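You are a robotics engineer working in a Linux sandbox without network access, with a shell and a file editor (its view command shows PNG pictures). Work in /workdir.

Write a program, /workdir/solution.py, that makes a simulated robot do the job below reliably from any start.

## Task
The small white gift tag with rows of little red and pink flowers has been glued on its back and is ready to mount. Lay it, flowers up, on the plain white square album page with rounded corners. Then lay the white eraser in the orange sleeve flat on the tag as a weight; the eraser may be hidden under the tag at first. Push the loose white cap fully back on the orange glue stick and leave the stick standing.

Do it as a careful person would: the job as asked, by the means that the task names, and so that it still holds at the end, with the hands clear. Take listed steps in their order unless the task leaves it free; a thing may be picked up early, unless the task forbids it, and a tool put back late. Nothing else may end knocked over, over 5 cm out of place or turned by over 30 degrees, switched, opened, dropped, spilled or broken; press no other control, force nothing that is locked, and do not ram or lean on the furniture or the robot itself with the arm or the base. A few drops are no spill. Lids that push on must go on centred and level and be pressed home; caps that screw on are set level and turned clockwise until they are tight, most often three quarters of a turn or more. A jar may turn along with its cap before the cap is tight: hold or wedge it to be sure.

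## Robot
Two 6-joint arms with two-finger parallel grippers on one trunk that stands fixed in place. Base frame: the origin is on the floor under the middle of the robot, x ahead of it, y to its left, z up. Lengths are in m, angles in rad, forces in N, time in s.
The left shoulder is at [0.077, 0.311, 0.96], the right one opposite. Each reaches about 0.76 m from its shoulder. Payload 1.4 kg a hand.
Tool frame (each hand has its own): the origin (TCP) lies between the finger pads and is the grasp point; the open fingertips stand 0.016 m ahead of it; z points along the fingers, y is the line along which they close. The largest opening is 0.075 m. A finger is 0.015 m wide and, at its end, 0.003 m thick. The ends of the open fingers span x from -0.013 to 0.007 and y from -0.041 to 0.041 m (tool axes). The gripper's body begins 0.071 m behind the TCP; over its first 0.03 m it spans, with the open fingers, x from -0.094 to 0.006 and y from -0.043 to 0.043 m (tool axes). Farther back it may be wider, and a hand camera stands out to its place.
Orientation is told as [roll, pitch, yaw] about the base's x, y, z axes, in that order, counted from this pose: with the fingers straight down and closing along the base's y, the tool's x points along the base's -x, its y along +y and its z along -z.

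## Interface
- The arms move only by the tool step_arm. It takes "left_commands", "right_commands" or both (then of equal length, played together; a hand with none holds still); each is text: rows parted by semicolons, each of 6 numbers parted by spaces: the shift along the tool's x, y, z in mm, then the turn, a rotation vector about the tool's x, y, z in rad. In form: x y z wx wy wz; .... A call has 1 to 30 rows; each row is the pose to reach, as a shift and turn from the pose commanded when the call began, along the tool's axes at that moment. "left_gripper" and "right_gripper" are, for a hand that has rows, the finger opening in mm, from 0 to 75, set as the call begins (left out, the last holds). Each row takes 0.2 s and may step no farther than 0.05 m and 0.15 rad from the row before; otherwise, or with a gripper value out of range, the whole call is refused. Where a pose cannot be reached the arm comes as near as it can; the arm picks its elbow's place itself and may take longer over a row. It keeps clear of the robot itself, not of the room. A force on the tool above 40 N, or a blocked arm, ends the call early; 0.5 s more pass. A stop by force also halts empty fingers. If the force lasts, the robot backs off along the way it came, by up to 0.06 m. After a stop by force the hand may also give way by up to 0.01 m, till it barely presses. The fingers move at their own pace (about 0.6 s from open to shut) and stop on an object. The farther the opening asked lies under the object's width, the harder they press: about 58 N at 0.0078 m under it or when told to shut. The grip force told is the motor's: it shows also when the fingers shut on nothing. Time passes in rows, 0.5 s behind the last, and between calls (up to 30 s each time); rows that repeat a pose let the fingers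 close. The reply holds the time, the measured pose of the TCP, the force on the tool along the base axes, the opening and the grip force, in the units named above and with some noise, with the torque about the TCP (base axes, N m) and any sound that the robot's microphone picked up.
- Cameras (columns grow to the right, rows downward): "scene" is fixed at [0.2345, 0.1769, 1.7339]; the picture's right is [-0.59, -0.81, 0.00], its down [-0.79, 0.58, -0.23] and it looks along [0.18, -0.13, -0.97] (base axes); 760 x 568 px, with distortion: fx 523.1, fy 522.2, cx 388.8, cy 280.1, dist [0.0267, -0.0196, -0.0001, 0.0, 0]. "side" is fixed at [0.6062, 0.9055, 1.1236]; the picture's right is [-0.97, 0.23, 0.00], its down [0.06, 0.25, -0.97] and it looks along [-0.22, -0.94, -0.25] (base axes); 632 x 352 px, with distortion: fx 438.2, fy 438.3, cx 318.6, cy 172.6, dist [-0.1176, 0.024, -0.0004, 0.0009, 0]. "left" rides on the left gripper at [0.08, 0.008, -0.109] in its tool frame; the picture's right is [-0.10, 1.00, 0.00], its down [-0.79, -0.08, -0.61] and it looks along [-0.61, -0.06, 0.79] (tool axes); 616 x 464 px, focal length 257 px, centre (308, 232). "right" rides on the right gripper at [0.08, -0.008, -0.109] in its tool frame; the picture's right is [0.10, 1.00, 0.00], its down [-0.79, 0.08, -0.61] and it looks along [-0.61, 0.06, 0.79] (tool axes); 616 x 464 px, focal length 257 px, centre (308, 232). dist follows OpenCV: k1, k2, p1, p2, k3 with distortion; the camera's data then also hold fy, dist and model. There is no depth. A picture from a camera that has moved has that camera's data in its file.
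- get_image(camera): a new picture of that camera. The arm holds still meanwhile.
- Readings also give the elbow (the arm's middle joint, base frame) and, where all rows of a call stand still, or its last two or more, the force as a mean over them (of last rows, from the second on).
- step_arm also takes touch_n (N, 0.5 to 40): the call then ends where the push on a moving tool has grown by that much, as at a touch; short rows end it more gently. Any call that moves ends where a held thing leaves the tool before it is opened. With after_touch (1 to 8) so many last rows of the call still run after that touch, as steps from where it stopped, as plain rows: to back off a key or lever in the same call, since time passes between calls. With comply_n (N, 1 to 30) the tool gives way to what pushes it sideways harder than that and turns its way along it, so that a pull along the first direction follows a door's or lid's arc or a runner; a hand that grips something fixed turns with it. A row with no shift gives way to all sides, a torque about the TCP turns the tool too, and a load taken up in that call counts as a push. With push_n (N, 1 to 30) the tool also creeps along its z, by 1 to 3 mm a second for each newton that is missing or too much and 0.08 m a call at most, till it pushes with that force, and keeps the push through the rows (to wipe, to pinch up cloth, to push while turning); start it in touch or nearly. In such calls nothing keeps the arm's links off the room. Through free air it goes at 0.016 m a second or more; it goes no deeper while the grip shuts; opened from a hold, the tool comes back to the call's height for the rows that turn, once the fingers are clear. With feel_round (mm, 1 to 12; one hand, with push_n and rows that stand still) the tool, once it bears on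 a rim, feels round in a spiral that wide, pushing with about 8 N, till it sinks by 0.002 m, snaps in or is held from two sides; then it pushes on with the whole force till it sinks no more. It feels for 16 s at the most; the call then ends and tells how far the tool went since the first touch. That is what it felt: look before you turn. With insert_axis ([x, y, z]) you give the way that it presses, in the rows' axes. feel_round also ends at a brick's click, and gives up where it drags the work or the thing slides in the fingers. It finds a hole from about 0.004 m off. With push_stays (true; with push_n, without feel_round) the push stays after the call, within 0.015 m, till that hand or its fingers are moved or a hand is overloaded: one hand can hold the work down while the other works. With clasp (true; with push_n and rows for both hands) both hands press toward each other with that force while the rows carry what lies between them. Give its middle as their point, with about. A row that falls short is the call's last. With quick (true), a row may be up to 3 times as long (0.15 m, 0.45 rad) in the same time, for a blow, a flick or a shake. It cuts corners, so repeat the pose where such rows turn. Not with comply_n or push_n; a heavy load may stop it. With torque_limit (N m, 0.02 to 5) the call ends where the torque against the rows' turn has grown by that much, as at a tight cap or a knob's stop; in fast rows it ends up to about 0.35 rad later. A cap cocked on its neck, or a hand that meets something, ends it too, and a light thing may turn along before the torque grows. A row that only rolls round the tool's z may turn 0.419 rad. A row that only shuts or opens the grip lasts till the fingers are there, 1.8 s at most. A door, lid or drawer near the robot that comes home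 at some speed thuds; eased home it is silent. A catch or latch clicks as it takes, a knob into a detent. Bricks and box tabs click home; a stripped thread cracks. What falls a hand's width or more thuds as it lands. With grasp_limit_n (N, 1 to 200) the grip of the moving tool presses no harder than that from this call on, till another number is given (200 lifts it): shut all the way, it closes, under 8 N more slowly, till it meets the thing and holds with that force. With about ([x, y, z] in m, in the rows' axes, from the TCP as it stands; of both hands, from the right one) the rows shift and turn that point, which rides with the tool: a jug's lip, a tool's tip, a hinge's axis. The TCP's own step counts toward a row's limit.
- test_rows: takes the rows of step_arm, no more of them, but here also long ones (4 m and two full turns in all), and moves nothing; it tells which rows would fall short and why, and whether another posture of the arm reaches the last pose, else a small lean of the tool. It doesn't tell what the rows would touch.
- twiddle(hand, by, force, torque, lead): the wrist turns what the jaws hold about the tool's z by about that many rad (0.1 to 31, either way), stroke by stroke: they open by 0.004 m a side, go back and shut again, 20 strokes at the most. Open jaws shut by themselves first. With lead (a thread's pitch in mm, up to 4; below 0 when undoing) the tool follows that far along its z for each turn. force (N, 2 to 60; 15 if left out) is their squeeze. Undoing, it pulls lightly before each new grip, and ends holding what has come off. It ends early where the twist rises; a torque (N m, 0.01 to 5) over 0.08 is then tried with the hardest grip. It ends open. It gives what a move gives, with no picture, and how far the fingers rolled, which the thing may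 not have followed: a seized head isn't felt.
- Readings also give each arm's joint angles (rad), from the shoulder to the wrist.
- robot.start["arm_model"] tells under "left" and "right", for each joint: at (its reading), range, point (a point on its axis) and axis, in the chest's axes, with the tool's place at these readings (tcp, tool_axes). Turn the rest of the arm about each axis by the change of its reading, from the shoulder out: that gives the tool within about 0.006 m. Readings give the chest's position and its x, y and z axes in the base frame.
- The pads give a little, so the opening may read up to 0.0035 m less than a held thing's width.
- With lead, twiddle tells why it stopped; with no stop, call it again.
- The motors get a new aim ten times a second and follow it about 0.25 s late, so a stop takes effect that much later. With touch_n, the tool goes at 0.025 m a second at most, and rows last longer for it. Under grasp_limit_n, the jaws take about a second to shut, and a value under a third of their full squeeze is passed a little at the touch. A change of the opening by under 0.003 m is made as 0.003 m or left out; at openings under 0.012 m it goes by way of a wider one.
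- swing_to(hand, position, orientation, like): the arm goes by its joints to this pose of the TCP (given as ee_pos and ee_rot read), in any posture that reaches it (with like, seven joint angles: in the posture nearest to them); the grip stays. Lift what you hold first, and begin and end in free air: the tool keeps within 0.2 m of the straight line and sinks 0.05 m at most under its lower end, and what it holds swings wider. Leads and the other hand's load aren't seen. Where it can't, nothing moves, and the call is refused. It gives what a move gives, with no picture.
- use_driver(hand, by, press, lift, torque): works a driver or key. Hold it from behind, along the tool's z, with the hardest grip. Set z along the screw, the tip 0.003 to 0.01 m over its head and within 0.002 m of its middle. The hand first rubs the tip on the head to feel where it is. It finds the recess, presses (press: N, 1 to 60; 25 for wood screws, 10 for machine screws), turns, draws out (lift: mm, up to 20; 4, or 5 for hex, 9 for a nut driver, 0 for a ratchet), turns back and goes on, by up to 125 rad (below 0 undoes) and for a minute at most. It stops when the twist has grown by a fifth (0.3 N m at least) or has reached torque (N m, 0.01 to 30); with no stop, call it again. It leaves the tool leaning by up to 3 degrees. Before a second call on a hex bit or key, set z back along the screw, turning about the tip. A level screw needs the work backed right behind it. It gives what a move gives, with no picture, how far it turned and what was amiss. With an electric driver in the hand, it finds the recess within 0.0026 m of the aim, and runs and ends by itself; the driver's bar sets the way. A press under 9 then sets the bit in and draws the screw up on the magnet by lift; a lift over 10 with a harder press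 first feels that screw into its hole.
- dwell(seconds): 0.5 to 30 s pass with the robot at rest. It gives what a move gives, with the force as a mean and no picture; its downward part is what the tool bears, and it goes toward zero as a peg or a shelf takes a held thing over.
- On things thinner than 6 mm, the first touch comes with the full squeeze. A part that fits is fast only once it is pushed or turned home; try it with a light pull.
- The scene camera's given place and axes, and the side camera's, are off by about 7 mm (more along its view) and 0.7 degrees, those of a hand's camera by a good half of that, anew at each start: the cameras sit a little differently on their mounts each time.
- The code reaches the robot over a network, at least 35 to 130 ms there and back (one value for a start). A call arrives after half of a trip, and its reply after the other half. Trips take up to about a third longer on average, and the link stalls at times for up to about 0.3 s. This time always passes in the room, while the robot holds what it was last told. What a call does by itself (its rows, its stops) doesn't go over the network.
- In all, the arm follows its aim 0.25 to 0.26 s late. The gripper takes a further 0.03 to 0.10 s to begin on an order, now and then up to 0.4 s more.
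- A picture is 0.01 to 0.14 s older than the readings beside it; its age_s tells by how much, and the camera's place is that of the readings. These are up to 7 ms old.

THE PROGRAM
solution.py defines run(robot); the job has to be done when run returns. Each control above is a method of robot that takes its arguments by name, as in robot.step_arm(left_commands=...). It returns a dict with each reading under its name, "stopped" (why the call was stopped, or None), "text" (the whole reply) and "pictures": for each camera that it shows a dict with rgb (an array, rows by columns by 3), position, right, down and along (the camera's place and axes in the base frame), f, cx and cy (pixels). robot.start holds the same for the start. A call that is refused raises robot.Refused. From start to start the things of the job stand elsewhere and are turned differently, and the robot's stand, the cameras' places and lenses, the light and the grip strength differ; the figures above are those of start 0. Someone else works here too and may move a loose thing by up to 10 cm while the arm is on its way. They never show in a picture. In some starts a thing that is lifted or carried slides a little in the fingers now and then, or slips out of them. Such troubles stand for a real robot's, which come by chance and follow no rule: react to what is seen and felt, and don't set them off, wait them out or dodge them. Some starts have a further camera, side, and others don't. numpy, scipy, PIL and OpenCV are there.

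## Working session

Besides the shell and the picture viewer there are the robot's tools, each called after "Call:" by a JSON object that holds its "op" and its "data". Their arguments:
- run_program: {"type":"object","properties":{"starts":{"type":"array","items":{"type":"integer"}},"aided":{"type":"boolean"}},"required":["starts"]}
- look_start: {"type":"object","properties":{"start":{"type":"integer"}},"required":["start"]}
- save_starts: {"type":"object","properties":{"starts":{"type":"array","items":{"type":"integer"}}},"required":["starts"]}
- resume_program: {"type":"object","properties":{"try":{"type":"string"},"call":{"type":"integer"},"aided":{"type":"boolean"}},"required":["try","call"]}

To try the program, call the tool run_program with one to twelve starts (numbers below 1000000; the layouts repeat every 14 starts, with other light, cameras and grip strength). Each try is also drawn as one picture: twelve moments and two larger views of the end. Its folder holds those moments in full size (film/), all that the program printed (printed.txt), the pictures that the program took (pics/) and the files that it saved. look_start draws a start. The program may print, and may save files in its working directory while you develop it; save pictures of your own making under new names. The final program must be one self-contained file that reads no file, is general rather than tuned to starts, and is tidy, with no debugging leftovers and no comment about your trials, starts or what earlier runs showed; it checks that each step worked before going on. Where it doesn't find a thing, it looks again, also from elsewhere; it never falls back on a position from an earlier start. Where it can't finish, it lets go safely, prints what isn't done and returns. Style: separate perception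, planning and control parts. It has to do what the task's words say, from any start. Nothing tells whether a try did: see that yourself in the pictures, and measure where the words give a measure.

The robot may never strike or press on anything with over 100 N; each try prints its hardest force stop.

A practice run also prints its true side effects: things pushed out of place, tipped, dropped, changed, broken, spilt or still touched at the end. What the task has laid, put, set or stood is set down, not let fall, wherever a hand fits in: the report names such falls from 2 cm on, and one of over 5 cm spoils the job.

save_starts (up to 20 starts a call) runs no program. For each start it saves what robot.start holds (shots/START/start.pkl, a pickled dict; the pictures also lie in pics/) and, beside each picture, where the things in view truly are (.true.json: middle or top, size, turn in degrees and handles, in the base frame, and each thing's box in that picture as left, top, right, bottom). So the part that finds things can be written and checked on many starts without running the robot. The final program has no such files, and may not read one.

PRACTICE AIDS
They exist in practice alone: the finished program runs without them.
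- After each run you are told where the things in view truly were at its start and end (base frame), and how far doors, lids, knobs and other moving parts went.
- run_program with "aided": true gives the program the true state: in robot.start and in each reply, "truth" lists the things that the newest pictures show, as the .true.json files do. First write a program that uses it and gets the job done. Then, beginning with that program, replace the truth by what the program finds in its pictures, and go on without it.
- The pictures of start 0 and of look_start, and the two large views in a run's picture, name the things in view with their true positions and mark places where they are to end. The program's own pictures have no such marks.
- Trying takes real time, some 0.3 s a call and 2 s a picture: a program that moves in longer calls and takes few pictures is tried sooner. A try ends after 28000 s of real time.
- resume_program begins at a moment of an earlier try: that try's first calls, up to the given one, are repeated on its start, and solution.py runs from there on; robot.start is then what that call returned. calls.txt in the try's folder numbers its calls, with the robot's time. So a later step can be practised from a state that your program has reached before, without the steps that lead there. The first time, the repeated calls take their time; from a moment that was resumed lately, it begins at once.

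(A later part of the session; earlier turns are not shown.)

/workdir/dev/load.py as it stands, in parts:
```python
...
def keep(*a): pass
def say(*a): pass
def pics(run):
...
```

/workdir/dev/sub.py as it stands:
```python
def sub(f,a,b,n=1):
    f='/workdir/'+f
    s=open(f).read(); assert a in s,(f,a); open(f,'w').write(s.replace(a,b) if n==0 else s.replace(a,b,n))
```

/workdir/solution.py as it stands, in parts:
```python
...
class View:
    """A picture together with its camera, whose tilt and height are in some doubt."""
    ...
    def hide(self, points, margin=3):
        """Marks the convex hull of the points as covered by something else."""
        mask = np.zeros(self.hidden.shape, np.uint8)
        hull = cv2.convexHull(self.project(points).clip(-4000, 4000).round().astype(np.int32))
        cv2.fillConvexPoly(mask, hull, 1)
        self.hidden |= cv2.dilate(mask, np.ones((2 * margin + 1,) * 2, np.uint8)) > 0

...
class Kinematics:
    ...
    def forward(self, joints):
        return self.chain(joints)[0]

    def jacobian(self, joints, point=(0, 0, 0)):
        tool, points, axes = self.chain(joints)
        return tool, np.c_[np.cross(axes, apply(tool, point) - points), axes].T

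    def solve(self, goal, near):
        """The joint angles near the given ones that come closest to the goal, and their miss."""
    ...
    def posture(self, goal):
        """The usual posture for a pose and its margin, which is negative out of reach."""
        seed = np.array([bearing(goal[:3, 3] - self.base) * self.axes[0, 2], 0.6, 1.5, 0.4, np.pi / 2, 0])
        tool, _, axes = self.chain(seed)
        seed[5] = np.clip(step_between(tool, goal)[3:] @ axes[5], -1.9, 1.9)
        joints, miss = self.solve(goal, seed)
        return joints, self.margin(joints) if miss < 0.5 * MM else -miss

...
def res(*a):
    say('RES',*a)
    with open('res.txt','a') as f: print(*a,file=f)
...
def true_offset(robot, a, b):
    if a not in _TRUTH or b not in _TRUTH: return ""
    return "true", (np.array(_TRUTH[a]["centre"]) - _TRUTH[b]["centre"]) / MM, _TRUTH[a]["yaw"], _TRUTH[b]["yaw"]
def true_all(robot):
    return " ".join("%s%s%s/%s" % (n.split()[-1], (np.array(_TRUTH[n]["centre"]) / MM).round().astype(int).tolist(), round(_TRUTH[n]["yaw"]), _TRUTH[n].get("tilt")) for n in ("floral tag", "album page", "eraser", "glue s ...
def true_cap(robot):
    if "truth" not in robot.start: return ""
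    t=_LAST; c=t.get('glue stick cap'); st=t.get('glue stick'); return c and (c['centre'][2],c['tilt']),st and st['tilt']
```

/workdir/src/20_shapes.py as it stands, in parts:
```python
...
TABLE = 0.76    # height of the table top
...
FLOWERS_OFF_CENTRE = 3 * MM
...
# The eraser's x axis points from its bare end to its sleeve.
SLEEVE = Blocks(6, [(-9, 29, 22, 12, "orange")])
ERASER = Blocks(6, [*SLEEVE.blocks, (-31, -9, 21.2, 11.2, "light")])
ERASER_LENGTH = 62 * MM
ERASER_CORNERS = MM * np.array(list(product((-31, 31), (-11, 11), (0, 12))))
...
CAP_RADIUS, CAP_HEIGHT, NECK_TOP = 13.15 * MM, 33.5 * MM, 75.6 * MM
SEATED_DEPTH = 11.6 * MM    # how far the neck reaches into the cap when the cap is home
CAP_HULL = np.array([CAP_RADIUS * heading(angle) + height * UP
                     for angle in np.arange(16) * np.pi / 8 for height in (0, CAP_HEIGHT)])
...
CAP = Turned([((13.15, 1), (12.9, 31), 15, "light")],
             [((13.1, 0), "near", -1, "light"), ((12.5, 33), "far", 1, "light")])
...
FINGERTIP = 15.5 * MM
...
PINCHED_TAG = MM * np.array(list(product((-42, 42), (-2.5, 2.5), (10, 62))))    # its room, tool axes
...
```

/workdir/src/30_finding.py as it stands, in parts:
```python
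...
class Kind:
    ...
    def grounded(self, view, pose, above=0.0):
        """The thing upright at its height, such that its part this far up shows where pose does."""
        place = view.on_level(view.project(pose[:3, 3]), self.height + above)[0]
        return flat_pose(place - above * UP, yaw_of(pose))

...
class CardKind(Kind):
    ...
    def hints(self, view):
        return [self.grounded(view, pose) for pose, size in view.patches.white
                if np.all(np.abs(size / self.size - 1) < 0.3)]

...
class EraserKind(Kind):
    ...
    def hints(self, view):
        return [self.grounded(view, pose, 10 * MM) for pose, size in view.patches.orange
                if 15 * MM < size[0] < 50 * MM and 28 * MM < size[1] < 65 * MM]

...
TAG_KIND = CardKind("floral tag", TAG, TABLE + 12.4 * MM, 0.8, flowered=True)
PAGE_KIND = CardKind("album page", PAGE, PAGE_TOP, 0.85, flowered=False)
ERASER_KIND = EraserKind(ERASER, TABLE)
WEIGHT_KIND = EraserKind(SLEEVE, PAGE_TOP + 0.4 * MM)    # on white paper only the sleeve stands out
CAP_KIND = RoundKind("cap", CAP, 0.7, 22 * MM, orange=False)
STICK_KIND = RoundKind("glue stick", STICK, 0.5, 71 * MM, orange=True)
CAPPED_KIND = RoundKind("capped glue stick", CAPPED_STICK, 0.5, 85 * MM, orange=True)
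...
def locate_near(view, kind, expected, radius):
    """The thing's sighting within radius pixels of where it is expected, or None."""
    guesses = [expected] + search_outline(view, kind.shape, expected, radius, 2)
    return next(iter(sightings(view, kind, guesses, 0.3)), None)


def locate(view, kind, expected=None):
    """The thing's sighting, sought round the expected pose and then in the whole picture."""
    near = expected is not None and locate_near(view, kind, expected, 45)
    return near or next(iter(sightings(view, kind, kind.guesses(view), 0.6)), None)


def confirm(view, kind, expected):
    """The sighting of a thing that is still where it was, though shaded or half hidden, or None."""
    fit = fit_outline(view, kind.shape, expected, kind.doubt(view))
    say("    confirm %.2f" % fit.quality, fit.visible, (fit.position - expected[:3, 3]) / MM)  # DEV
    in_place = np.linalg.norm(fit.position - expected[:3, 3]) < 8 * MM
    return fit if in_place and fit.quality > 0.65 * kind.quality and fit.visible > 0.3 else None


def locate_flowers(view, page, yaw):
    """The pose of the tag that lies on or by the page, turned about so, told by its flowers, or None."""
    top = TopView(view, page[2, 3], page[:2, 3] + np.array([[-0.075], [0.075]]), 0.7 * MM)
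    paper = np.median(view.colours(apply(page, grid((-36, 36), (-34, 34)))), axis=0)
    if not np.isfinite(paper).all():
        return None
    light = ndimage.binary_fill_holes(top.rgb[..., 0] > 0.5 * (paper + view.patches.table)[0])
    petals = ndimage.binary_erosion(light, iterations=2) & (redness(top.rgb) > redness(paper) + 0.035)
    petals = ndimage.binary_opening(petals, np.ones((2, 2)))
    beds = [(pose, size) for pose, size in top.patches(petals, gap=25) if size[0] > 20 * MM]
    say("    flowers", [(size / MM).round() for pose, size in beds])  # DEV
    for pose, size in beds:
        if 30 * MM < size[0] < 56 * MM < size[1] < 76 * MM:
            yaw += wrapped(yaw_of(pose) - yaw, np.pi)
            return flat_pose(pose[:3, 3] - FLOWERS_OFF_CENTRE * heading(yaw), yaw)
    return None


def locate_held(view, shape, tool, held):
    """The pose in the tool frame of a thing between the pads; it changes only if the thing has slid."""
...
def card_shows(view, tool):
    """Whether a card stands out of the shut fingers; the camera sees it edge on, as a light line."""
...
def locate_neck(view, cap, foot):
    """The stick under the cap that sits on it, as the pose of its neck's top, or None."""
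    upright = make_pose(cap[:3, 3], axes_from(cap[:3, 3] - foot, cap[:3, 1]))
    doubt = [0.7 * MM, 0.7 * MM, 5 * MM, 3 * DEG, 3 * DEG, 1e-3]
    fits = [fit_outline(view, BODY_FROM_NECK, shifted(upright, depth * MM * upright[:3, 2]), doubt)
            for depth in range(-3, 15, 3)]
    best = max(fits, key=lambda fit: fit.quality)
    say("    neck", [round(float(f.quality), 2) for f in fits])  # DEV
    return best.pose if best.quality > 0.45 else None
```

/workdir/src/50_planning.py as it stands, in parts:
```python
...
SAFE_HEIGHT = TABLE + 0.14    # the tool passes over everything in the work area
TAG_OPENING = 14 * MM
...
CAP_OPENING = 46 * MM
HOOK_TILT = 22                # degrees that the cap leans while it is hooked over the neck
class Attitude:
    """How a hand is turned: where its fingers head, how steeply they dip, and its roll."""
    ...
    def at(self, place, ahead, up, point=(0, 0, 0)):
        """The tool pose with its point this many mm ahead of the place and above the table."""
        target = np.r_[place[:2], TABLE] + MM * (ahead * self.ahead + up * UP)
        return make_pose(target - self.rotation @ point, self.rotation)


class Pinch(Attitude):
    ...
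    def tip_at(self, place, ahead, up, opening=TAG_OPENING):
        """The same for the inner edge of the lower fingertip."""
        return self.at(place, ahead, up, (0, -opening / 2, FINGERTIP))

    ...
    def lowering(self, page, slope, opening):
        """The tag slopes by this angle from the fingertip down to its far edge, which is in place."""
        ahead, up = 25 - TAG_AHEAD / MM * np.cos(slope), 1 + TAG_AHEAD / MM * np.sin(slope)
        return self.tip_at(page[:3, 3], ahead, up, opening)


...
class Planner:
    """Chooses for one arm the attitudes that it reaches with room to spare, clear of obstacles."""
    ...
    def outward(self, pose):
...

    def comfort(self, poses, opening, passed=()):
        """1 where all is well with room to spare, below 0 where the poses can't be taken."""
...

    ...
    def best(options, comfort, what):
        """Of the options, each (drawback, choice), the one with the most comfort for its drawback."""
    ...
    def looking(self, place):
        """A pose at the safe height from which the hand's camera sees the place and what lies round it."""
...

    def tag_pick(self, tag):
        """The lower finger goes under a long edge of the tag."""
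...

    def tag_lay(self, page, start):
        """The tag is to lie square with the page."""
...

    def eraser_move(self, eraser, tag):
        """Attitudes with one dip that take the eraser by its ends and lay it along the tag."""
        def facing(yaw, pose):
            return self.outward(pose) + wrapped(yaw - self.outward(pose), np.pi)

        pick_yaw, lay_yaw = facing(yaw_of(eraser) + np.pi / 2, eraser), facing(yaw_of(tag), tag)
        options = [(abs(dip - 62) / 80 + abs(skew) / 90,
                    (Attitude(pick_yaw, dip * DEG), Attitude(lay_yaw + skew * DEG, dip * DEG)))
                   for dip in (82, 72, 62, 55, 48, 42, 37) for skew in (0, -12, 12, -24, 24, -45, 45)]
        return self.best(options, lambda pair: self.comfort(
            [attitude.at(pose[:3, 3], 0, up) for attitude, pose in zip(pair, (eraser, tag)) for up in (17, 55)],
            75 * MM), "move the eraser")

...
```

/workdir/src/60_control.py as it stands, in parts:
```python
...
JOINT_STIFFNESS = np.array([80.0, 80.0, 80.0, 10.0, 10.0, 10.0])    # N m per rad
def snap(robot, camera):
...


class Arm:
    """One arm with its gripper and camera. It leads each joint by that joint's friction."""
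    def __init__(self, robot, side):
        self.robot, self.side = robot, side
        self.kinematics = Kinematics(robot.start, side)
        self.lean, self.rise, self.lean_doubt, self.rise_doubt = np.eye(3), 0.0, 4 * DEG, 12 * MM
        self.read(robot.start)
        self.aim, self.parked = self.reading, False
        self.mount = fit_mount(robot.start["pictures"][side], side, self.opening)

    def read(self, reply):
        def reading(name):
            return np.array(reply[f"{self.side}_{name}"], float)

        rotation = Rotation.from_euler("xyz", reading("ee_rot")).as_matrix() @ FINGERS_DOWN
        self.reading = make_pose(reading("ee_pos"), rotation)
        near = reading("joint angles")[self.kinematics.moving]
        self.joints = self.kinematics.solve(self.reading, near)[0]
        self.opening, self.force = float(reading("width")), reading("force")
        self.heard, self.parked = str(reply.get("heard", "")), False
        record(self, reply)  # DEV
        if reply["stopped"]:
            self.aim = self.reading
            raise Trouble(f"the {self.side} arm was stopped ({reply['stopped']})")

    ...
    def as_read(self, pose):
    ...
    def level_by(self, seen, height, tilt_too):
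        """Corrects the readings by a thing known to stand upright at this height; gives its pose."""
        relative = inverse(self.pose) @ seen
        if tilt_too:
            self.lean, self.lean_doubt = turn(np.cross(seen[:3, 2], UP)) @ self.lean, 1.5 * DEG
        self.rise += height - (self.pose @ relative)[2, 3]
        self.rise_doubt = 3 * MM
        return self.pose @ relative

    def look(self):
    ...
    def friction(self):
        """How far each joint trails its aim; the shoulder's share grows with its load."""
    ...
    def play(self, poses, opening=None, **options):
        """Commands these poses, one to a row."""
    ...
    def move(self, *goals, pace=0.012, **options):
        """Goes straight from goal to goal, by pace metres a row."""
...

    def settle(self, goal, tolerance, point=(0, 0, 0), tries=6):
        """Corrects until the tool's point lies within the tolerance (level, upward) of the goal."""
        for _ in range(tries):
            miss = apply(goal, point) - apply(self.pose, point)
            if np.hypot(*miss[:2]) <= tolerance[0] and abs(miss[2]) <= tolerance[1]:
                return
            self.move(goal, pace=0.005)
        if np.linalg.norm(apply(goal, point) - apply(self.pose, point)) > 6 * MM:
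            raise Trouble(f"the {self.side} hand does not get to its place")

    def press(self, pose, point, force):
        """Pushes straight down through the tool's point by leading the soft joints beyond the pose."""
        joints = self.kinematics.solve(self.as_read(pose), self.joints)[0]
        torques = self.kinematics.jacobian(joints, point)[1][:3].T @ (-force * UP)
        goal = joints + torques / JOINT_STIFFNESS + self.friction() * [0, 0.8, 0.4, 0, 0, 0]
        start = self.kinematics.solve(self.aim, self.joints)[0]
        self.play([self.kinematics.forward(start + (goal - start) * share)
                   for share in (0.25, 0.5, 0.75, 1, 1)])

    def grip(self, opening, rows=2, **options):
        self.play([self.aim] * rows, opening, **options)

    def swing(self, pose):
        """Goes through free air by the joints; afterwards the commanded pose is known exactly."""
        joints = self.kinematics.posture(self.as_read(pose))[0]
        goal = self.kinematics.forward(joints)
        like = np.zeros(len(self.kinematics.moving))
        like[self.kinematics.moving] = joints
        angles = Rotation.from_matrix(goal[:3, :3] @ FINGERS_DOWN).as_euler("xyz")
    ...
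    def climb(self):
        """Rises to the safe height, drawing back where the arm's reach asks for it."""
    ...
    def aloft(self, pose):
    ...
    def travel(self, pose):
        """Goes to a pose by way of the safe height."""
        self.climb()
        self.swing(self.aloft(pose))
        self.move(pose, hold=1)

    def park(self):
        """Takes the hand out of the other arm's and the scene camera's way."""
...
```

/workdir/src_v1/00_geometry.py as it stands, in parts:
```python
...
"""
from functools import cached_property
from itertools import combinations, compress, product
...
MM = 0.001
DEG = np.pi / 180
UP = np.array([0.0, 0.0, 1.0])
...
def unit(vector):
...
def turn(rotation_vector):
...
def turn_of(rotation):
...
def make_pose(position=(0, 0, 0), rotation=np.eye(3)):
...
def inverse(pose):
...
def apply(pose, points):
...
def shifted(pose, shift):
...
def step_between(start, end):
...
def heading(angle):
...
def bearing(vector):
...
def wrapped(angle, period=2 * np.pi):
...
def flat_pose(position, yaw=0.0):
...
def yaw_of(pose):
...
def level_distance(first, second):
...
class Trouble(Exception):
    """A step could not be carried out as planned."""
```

```bash
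cd /workdir && python3 - <<'E'
import sys; sys.path.insert(0,'dev')
from sub import sub
sub('src/20_shapes.py','[(-9, 29, 22, 12, "orange")]','[(-8.7, 28.5, 22, 12, "orange")]')
sub('src/20_shapes.py','(-31, -9, 21.2, 11.2, "light")','(-31.2, -8.7, 21, 10.5, "light")')
sub('src/30_finding.py','pose[:3, 3] - FLOWERS_OFF_CENTRE','pose[:3, 3] + FLOWERS_OFF_CENTRE')
sub('src/30_finding.py','for depth in range(-3, 15, 3)]','for depth in range(-12, 15, 3)]')
# control
sub('src/60_control.py','''        self.read(robot.start)
''','''        self.sounds = ""
        self.load = None      # the pose of what the fingers hold, in the tool frame
        self.source = None    # the tool's pose where it took that
        self.read(robot.start)
''')
sub('src/60_control.py','''        self.heard, self.parked = str(reply.get("heard", "")), False
''','''        self.sounds, self.parked = self.sounds + str(reply.get("heard", "")), False
''')
s=open('src/60_control.py').read()
a=s.index('    def settle'); b=s.index('    def grip')
s=s[:a]+'''    def settle(self, goal, tolerance, point=(0, 0, 0), tries=6):
        """Corrects until the tool's point lies within the tolerance (level, upward) of the goal."""
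        for _ in range(tries):
            before = apply(self.pose, point)
            miss = apply(goal, point) - before
            if np.hypot(*miss[:2]) <= tolerance[0] and abs(miss[2]) <= tolerance[1]:
                return
            self.move(goal, pace=0.005)
            if np.linalg.norm(miss) > 3 * MM and np.linalg.norm(apply(self.pose, point) - before) < 0.5 * MM:
                goal = shifted(goal, 1.5 * MM * UP)    # it rests on something
                self.move(shifted(goal, 2 * MM * UP), pace=0.005)
                res("  rests")  # DEV
        if np.linalg.norm(apply(goal, point) - apply(self.pose, point)) > 6 * MM:
            raise Trouble(f"the {self.side} hand does not get to its place")

    def press(self, poses, point, force):
        """Takes these poses while it pushes straight down through the tool's point, by leading the
        soft joints beyond them."""
        joints, goals = self.joints, []
        for pose in poses:
            joints = self.kinematics.solve(self.as_read(pose), joints)[0]
            torques = self.kinematics.jacobian(joints, point)[1][:3].T @ (-force * UP)
            goals.append(joints + torques / JOINT_STIFFNESS + self.friction() * [0, 0.8, 0.4, 0, 0, 0])
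        start = self.kinematics.solve(self.aim, self.joints)[0]
        ramp = [start + (goals[0] - start) * share for share in (0.25, 0.5, 0.75)]
        self.play([self.kinematics.forward(aim) for aim in ramp + goals + goals[-1:]])

'''+s[b:]
open('src/60_control.py','w').write(s)
sub('src/60_control.py','''        self.swing(self.aloft(pose))
        self.move(pose, hold=1)
''','''        self.swing(self.aloft(pose))
        if pose[2, 3] < SAFE_HEIGHT - 0.01:
            self.move(pose, hold=1)
''')
sub('src/60_control.py','''        self.rise_doubt = 3 * MM
''','''        self.rise_doubt = 3 * MM
        say("    level rise %.1f" % (self.rise / MM), "lean", turn_of(self.lean) / DEG)  # DEV
''')
# planning
s=open('src/50_planning.py').read()
a=s.index('    def eraser_move')
s=s[:a]+'''    def facing(self, yaw, pose):
        """Of the two ways along a line, the one that leads away from the shoulder."""
        return self.outward(pose) + wrapped(yaw - self.outward(pose), np.pi)

    def eraser_lays(self, tag, dip):
        return [(abs(skew) / 90, Attitude(self.facing(yaw_of(tag), tag) + skew * DEG, dip))
                for skew in (0, -12, 12, -24, 24, -45, 45)]

    def eraser_comfort(self, attitude, place):
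        return self.comfort([attitude.at(place[:3, 3], 0, up) for up in (17, 55)], 75 * MM)

    def eraser_pick(self, eraser, tag):
        """It is taken by its ends, with a dip at which it can be laid along the tag, too."""
        yaw = self.facing(yaw_of(eraser) + np.pi / 2, eraser)
        options = [(abs(dip - 62) / 80 + drawback, (Attitude(yaw, dip * DEG), laying))
                   for dip in (82, 72, 62, 55, 48, 42, 37) for drawback, laying in self.eraser_lays(tag, dip * DEG)]
        return self.best(options, lambda pair: min(map(self.eraser_comfort, pair, (eraser, tag))),
                         "move the eraser")[0]

    def eraser_lay(self, tag, dip):
        return self.best(self.eraser_lays(tag, dip), lambda laying: self.eraser_comfort(laying, tag), "lay the eraser")

    def capping_comfort(self, stick, dip):
        return self.kinematics.posture(Attitude(self.outward(stick), dip).at(stick[:3, 3], 0, 136))[1] / 0.12

    def cap_pick(self, cap, stick):
        """It is taken with a dip at which it can be held over the stick, too."""
        options = [((66 - dip) / 60 + abs(skew) / 150, Attitude(self.outward(cap) + skew * DEG, dip * DEG))
                   for dip in (66, 62, 58, 54, 50, 45, 40) for skew in (0, -25, 25, -50, 50, -80, 80)]
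        return self.best(options, lambda taking: min(
            self.comfort([taking.at(cap[:3, 3], 0, up) for up in (28, 70)], CAP_OPENING),
            self.capping_comfort(stick, taking.dip)), "move the cap")
'''
open('src/50_planning.py','w').write(s)
E
cat > src/70_job.py <<'E'

# ======================================================================================
# The job
# ======================================================================================

class Scene:
    """Where the things were seen last, and the ways to look for them."""

    def __init__(self, robot):
        self.robot, self.places = robot, {}

    def survey(self, *kinds):
        """Notes where the scene camera shows these things."""
        picture = snap(self.robot, "scene")
        view = View(picture)
        keep(view, picture)  # DEV
        for kind in kinds:
            sighting = locate(view, kind)
            if sighting:
                self.places[kind] = kind.grounded(view, sighting.pose)
        return view

    def likely_places(self, arm, kind):
        """Places to look for a thing, from the likeliest to a sweep over the arm's side."""
        if kind in self.places:
            yield self.places.pop(kind)
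        if arm.load is None:
            arm.park()
        view, base = self.survey(kind), arm.kinematics.base
        if kind in self.places:
            yield self.places.pop(kind)
        yield from sorted(kind.hints(view), key=lambda hint: level_distance(hint[:3, 3], base))[:3]
        for reach, angle in product((0.40, 0.54), (0, 25, -20, 45)):
            toward_middle = heading(-np.sign(base[1]) * angle * DEG)
            yield flat_pose(base * [1, 1, 0] + reach * toward_middle + kind.height * UP)

    def note(self, arm, kind, sighting):
        self.places[kind] = arm.level_by(sighting.pose, kind.height, kind.levels)
        return self.places[kind]

    def seek(self, arm, kind):
        """Finds a thing with the hand's camera from above and gives its pose."""
        for place in self.likely_places(arm, kind):
            for _ in range(2):
                arm.travel(self.planner(arm).looking(place))
                sighting = locate(arm.look(), kind, place)
                if not sighting:
                    break
                aimed_at, place = place, self.note(arm, kind, sighting)
                if level_distance(aimed_at[:3, 3], place[:3, 3]) < 0.06:
                    return place
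        raise Trouble(f"the {kind.name} is not to be seen")

    def recall(self, arm, kind):
        return self.places[kind] if kind in self.places else self.seek(arm, kind)

    def track(self, arm, kind, view=None, leeway=0.015):
        """Measures a thing anew from close by and makes sure that it has stayed in place."""
        expected, view = self.places[kind], view or arm.look()
        sighting = locate_near(view, kind, expected, 25) or locate(view, kind) or confirm(view, kind, expected)
        if not sighting:
            del self.places[kind]
            raise Trouble(f"the {kind.name} is no longer in its place")
        pose = self.note(arm, kind, sighting)
        say("  track", kind.name, step_between(expected, pose) * np.repeat([1e3, 57.3], 3))  # DEV
        if level_distance(pose[:3, 3], expected[:3, 3]) > leeway:
            raise Trouble(f"the {kind.name} has moved")
        return pose

    def planner(self, arm):
        standing = [(STICK_KIND, NECK_TOP)] + [(CAP_KIND, CAP_HEIGHT)] * (arm.side == "left")
        return Planner(arm.kinematics, [(self.places[kind][:3, 3], height)
                                        for kind, height in standing if kind in self.places])


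class Step:
    """One step of the job. It looks, acts and checks, and raises Trouble in order to be tried again."""

    TRIES = 6

    def __init__(self, scene, arm):
        self.scene, self.arm = scene, arm

    def carry_out(self):
        """Tries till the step has worked, and tells whether it has."""
        for count in range(1, self.TRIES + 1):
            try:
                self.attempt()
                return True
            except (Trouble, self.arm.robot.Refused) as trouble:
                reason = trouble
                res("TROUBLE", reason, true_all(self.arm.robot))  # DEV
            with suppress(Trouble, self.arm.robot.Refused):
                self.back_off(count)
        print(f"Not done: {self.aim}, because {reason}.")
        return False

    def back_off(self, count):
        """Gets clear after this many failures; every other time it starts over with an empty hand."""
        self.arm.move(shifted(self.arm.pose, 0.02 * UP), pace=0.005)
        if self.arm.load is not None and count % 2 == 0:
            self.put_back()

    def put_back(self):
        self.arm.climb()
        self.arm.move(self.arm.aloft(self.arm.source), shifted(self.arm.source, 0.02 * UP))
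        self.arm.move(self.arm.source, pace=0.004)
        self.release()

    def grasp(self, thing, width, force):
        """Shuts the fingers on the thing that stands between them at this pose."""
        arm = self.arm
        load, source = inverse(arm.pose) @ thing, arm.pose
        load[1, 3] = 0
        arm.grip(0, 6, grasp_limit_n=force)
        if abs(arm.opening - width) > 6 * MM:
            arm.grip(self.opening)
            raise Trouble("the fingers have missed")
        arm.load, arm.source = load, source

    def release(self):
        self.arm.load = None
        self.arm.grip(self.opening, 4)
        self.arm.move(shifted(self.arm.pose, 0.05 * UP), pace=0.008, hold=1)

    def look_past_load(self, shape, hull):
        """Measures how the load sits in the hand by now, and gives the view with it left out."""
        arm = self.arm
        if arm.opening < 8 * MM:
            arm.load = None
            raise Trouble("the load has slipped out of the fingers")
        view = arm.look()
        old = arm.load  # DEV
        arm.load = locate_held(view, shape, arm.pose, arm.load)
        change = step_between(old, arm.load) * np.repeat([1e3, 57.3], 3)  # DEV
        if abs(change).max() > 2.5: res("SLID", change)  # DEV
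        view.hide(apply(arm.pose @ arm.load, hull), 2)
        return view


class TagStep(Step):
    aim = "laying the tag on the page"

    def __init__(self, scene, arm):
        super().__init__(scene, arm)
        self.yaw = None     # how the tag was turned when it was let go
        self.laid = None    # its pose on the page, shifted from the page's middle

    def attempt(self):
        if self.arm.load is None:
            if self.yaw is not None and self.lies_on_page():
                return
            self.scene.survey(TAG_KIND, PAGE_KIND, STICK_KIND, CAP_KIND)
            self.take()
        self.lay()
        if not self.lies_on_page():
            raise Trouble("the tag does not lie on the page")

    def take(self):
        """Slips one finger under the edge that overhangs the eraser, lifts it and pinches."""
        scene, arm = self.scene, self.arm
        tag = scene.seek(arm, TAG_KIND)
        scene.places[ERASER_KIND] = flat_pose([*tag[:2, 3], TABLE], yaw_of(tag) + np.pi / 2)
        arm.grip(TAG_OPENING, 1)
        arm.travel(scene.planner(arm).tag_pick(tag).tip_at(tag[:3, 3], -42, 30))
        tag = scene.track(arm, TAG_KIND, leeway=0.025)
        pinch = scene.planner(arm).tag_pick(tag)
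        arm.settle(pinch.tip_at(tag[:3, 3], -36, 4.5), (1.5 * MM, 1.2 * MM))
        tag = scene.track(arm, TAG_KIND)
        arm.settle(pinch.tip_at(tag[:3, 3], -34, 4.5), (1.5 * MM, 1.0 * MM))
        arm.move(pinch.tip_at(tag[:3, 3], -15, 4.5), pace=0.004)
        arm.move(pinch.tip_at(tag[:3, 3], -15, 10), pace=0.003)
        arm.move(shifted(arm.pose, 8 * MM * UP), pace=0.003, hold=2, opening=0, grasp_limit_n=10)
        source = arm.pose
        arm.move(shifted(arm.pose, 25 * MM * UP), pace=0.006, hold=1)
        if not card_shows(arm.look(), arm.pose):
            raise Trouble("the tag is not between the fingers")
        arm.load, arm.source, self.twist = np.eye(4), source, yaw_of(scene.places.pop(TAG_KIND)) - pinch.yaw

    def page(self, leeway):
        view = self.arm.look()
        view.hide(apply(self.arm.pose, PINCHED_TAG), 2)
        return self.scene.track(self.arm, PAGE_KIND, view, leeway)

    def lay(self):
        """Sets the tag's far edge on the page, opens, and draws the lower finger out from under it."""
        scene, arm = self.scene, self.arm
        scene.survey(PAGE_KIND)
        page = scene.recall(arm, PAGE_KIND)
        pinch = scene.planner(arm).tag_lay(page, arm.pose)
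        arm.move(shifted(pinch.laying(page, 25), -0.02 * pinch.ahead), hold=1)
        page = self.page(0.04)
        pinch = scene.planner(arm).tag_lay(page, arm.pose)
        arm.move(pinch.laying(page, 9), pace=0.006, hold=1)
        page = self.page(0.015)
        arm.settle(pinch.laying(page), (1.5 * MM, 1.5 * MM), (0, 0, FINGERTIP))
        arm.load, self.yaw = None, pinch.yaw + self.twist
        arm.grip(8 * MM, 3)
        arm.move(pinch.lowering(page, 14 * DEG, TAG_OPENING), pinch.tip_at(page[:3, 3], -38, 11),
                 pace=0.003, opening=TAG_OPENING)
        arm.move(pinch.tip_at(page[:3, 3], -46, 40))

    def lies_on_page(self):
        self.arm.grip(75 * MM, 1)
        page = self.scene.seek(self.arm, PAGE_KIND)
        tag = locate_flowers(self.arm.look(), page, self.yaw)
        if tag is None or level_distance(tag[:3, 3], page[:3, 3]) > 0.018:
            return False
        self.laid = shifted(tag, -page[:3, 3])
        res("tag on page", self.laid[:2, 3] / MM, round(wrapped(yaw_of(tag) - yaw_of(page), np.pi / 2) / DEG), true_offset(self.arm.robot, "floral tag", "album page"))  # DEV
        return True

    def back_off(self, count):
        """The tag is given up only in the end, since it is hard to take again."""
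        super().back_off(count if count == self.TRIES else 1)

    def release(self):
        self.arm.load = None
        self.arm.grip(TAG_OPENING, 3)
        self.arm.move(shifted(self.arm.pose, -0.025 * unit(self.arm.pose[:3, 2] * [1, 1, 0])), pace=0.004)


class EraserStep(Step):
    aim, opening = "laying the eraser on the tag", 75 * MM

    def __init__(self, scene, arm, laid_tag):
        super().__init__(scene, arm)
        self.laid_tag = laid_tag

    def tag(self):
        return shifted(self.laid_tag, self.scene.recall(self.arm, PAGE_KIND)[:3, 3])

    def attempt(self):
        if self.arm.load is None:
            self.take()
        self.lay()
        self.inspect()

    def take(self):
        scene, arm, tip = self.scene, self.arm, (0, 0, FINGERTIP)
        arm.grip(self.opening, 1)
        tag, eraser = self.tag(), scene.seek(arm, ERASER_KIND)
        arm.move(scene.planner(arm).eraser_pick(eraser, tag).at(eraser[:3, 3], 0, 50), hold=1)
        eraser = scene.track(arm, ERASER_KIND)
        taking = scene.planner(arm).eraser_pick(eraser, tag)
        arm.settle(taking.at(eraser[:3, 3], 2, 17, tip), (2 * MM, 3 * MM), tip)
        eraser = scene.track(arm, ERASER_KIND)
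        arm.settle(taking.at(eraser[:3, 3], 2, 5.5, tip), (1.5 * MM, 1.2 * MM), tip)
        self.grasp(eraser, ERASER_LENGTH, 15)
        self.dip = taking.dip
        arm.move(shifted(arm.pose, 20 * MM * UP), pace=0.006, hold=1)
        self.look_past_load(SLEEVE, ERASER_CORNERS)

    def lay(self):
        scene, arm = self.scene, self.arm
        laying = scene.planner(arm).eraser_lay(self.tag(), self.dip)

        def over_tag(up):
            yaw = bearing(laying.rotation @ arm.load[:3, 0])
            return flat_pose(self.tag()[:3, 3] + up * MM * UP, yaw) @ inverse(arm.load)

        for up, pace, leeway in ((25, 0.012, 0.025), (10, 0.005, 0.015)):
            arm.move(over_tag(up), pace=pace, hold=1)
            scene.track(arm, PAGE_KIND, self.look_past_load(SLEEVE, ERASER_CORNERS), leeway)
            res("  eraser z", (apply(arm.pose @ arm.load, 6 * MM * UP) - scene.places[PAGE_KIND][:3, 3]) / MM, true_offset(arm.robot, "eraser", "album page")[1:2])  # DEV
        arm.settle(over_tag(2), (1.5 * MM, 1.2 * MM), arm.load[:3, 3])
        scene.places[ERASER_KIND] = arm.pose @ arm.load
        self.release()

    def inspect(self):
        """Makes sure that the eraser lies flat in the middle of the tag."""
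        view, believed = self.arm.look(), self.arm.pose
        weight = locate_near(view, WEIGHT_KIND, self.scene.places[ERASER_KIND], 45)
        if weight:
            view.hide(apply(weight.pose, ERASER_CORNERS))
            self.scene.track(self.arm, PAGE_KIND, view)
            place = apply(self.arm.pose @ inverse(believed), weight.position)
            res("eraser", (place - self.tag()[:3, 3]) / MM, true_offset(self.arm.robot, "eraser", "floral tag"))  # DEV
        if not weight or level_distance(place, self.tag()[:3, 3]) > 0.012:
            raise Trouble("the eraser does not lie on the tag")


class CapStep(Step):
    aim, opening = "pushing the cap on the glue stick", CAP_OPENING

    def __init__(self, scene, arm):
        super().__init__(scene, arm)
        self.engaged = False    # the cap is on the neck, so lifting it may lift the stick
        self.home = False

    def attempt(self):
        if not self.home:
            if self.arm.load is None:
                self.take()
            if not self.engaged:
                self.hook()
            self.work_on()
            self.press_home()
        self.scene.seek(self.arm, CAPPED_KIND)

    def take(self):
        scene, arm = self.scene, self.arm
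        arm.grip(self.opening, 1)
        scene.survey(STICK_KIND, CAP_KIND)
        stick, cap = scene.seek(arm, STICK_KIND), scene.seek(arm, CAP_KIND)
        taking = scene.planner(arm).cap_pick(cap, stick)
        arm.move(taking.at(cap[:3, 3], 0, 110), taking.at(cap[:3, 3], 0, 60), hold=1)
        arm.settle(taking.at(scene.track(arm, CAP_KIND)[:3, 3], -1.5, 28), (1.2 * MM, 2 * MM))
        cap = scene.track(arm, CAP_KIND, leeway=0.005)
        self.grasp(flat_pose(cap[:3, 3], taking.yaw), 2 * CAP_RADIUS, 30)
        self.dip = taking.dip
        self.look_past_load(CAP, CAP_HULL)

    @property
    def mouth(self):
        return self.arm.load[:3, 3]

    def cap_at(self, place, ahead=0, up=0, tilt=(0, 0)):
        """The tool pose with the cap's mouth this many mm from the place, and its left edge raised
        and its near edge dipped by so many degrees."""
        mouth = place + MM * (ahead * heading(self.yaw) + up * UP)
        rotation = turn(UP * self.yaw) @ turn([tilt[0] * DEG, -tilt[1] * DEG, 0])
        return make_pose(mouth, rotation) @ inverse(self.arm.load)

    def neck(self, leeway):
        stick = self.scene.track(self.arm, STICK_KIND, self.look_past_load(CAP, CAP_HULL), leeway)
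        return apply(stick, NECK_TOP * UP)

    def hook(self):
        """The cap fits too closely to be aimed on straight. Its near edge is dipped and drawn
        against the neck, which centres the stick, and then it is turned level."""
        arm, planner = self.arm, self.scene.planner(self.arm)
        stick = self.scene.recall(arm, STICK_KIND)
        if planner.capping_comfort(stick, self.dip) < 0:
            raise Trouble("the cap is not held so that it reaches the stick")
        self.yaw = planner.outward(stick)
        top = self.cap_at(apply(stick, NECK_TOP * UP), 0, 32)
        arm.move(shifted(arm.pose, max(0, top[2, 3] - arm.pose[2, 3] - 0.01) * UP), top, hold=1)
        arm.move(self.cap_at(self.neck(0.025), -7, 12, (0, HOOK_TILT)), pace=0.005, hold=1)
        for _ in range(5):
            neck = self.neck(0.015)
            goal = self.cap_at(neck, -7, 2, (0, HOOK_TILT))
            miss = (apply(goal, self.mouth) - apply(arm.pose, self.mouth)) @ turn(self.yaw * UP) / MM
            res("  over neck", miss, true_offset(arm.robot, "glue stick cap", "glue stick")[1:2])  # DEV
            if np.all(np.abs(miss) < (3, 1.2, 1.5)):
                break
            arm.settle(goal, (1.5 * MM, 1 * MM), self.mouth, 3)
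        arm.move(self.cap_at(neck, 4, 1.5, (0, HOOK_TILT)), pace=0.002)
        self.engaged = True
        arm.move(*(self.cap_at(neck, ahead, up, (0, tilt))
                   for ahead, up, tilt in ((4, -1.5, 15), (3, -3, 10), (1.5, -5, 5), (0, -6, 0))), pace=0.002)

    def depth(self):
        """How far the neck reaches into the held cap; notes where the stick's foot stands."""
        if self.arm.opening < 8 * MM:
            self.arm.load, self.engaged = None, False
            raise Trouble("the cap has slipped out of the fingers")
        cap = self.arm.pose @ self.arm.load
        neck = locate_neck(self.arm.look(), cap, self.scene.places[STICK_KIND][:3, 3])
        if neck is None:
            self.engaged = False
            raise Trouble("the stick is not to be seen under the cap")
        self.scene.places[STICK_KIND] = flat_pose([*apply(neck, -NECK_TOP * UP)[:2], TABLE])
        depth = (neck[:3, 3] - cap[:3, 3]) @ neck[:3, 2]
        res("  depth %.1f" % (depth / MM), "tilt", turn(-self.yaw * UP) @ neck[:3, 2] / DEG * [1, 1, 0], self.arm.sounds, true_cap(self.arm.robot))  # DEV
        return depth

    def push(self, force, rock=0):
        """Pushes from right above the stick's foot, while the cap rocks round by so many degrees."""
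        above_foot = np.r_[self.scene.places[STICK_KIND][:2, 3], apply(self.arm.pose, self.mouth)[2]]
        tilts = [rock * heading(angle * DEG)[:2] for angle in range(0, 361, 30)] if rock else []
        self.arm.press([self.cap_at(above_foot, tilt=tilt) for tilt in [(0, 0), *tilts, (0, 0)]], self.mouth, force)

    def work_on(self):
        """Works the cap over the neck with a light push. If it won't go, it is lifted off."""
        self.arm.sounds = ""
        self.depth()
        for force, rock in ((2.5, 0), (3.5, 0), (3, 5), (4, 7), (6, 0), (4, 7)):
            self.push(force, rock)
            if self.depth() > 5 * MM:
                return
        self.push(0)
        resting = self.arm.pose
        self.arm.move(shifted(resting, 10 * MM * UP), pace=0.003)
        self.engaged = self.depth() > -4 * MM
        if self.engaged:
            self.arm.move(resting, pace=0.003)
        raise Trouble("the cap does not go over the neck")

    def press_home(self):
        """Pushes harder step by step till the cap snaps home."""
        for force in (5, 9, 12, 15, 18, 21):
            self.push(force)
            depth = self.depth()
            if "snap" in self.arm.sounds:
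                break
        self.push(force / 2)
        self.depth()
        self.push(0.5)
        if "snap" not in self.arm.sounds and depth < SEATED_DEPTH - 1 * MM:
            raise Trouble("the cap does not go home")
        self.scene.places[CAPPED_KIND] = self.scene.places.pop(STICK_KIND)
        self.home, self.engaged = True, False
        self.release()

    def back_off(self, count):
        if not self.engaged:
            super().back_off(count)
        elif count == self.TRIES:
            self.push(0.5)
            self.release()


def run(robot):
    scene, left, right = Scene(robot), Arm(robot, "left"), Arm(robot, "right")
    right.park()
    tag_step = TagStep(scene, left)
    if tag_step.carry_out():
        EraserStep(scene, left, tag_step.laid).carry_out()
    else:
        print(f"Not done: {EraserStep.aim}, because the tag is not on the page.")
    left.park()
    CapStep(scene, right).carry_out()
    right.park()
    scene.survey()  # DEV
    res("END", true_all(robot))  # DEV
E
sed -i 's/^from functools import cached_property/from contextlib import suppress\nfrom functools import cached_property/' src/00_geometry.py; sed -i 's/^def say(\*a): pass/def say(*a): pass\ndef res(*a): pass/' dev/load.py; ./mk.sh; python3 -m pyflakes solution.py 2>&1 | head
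```

```text
python3.13: No module named pyflakes
```

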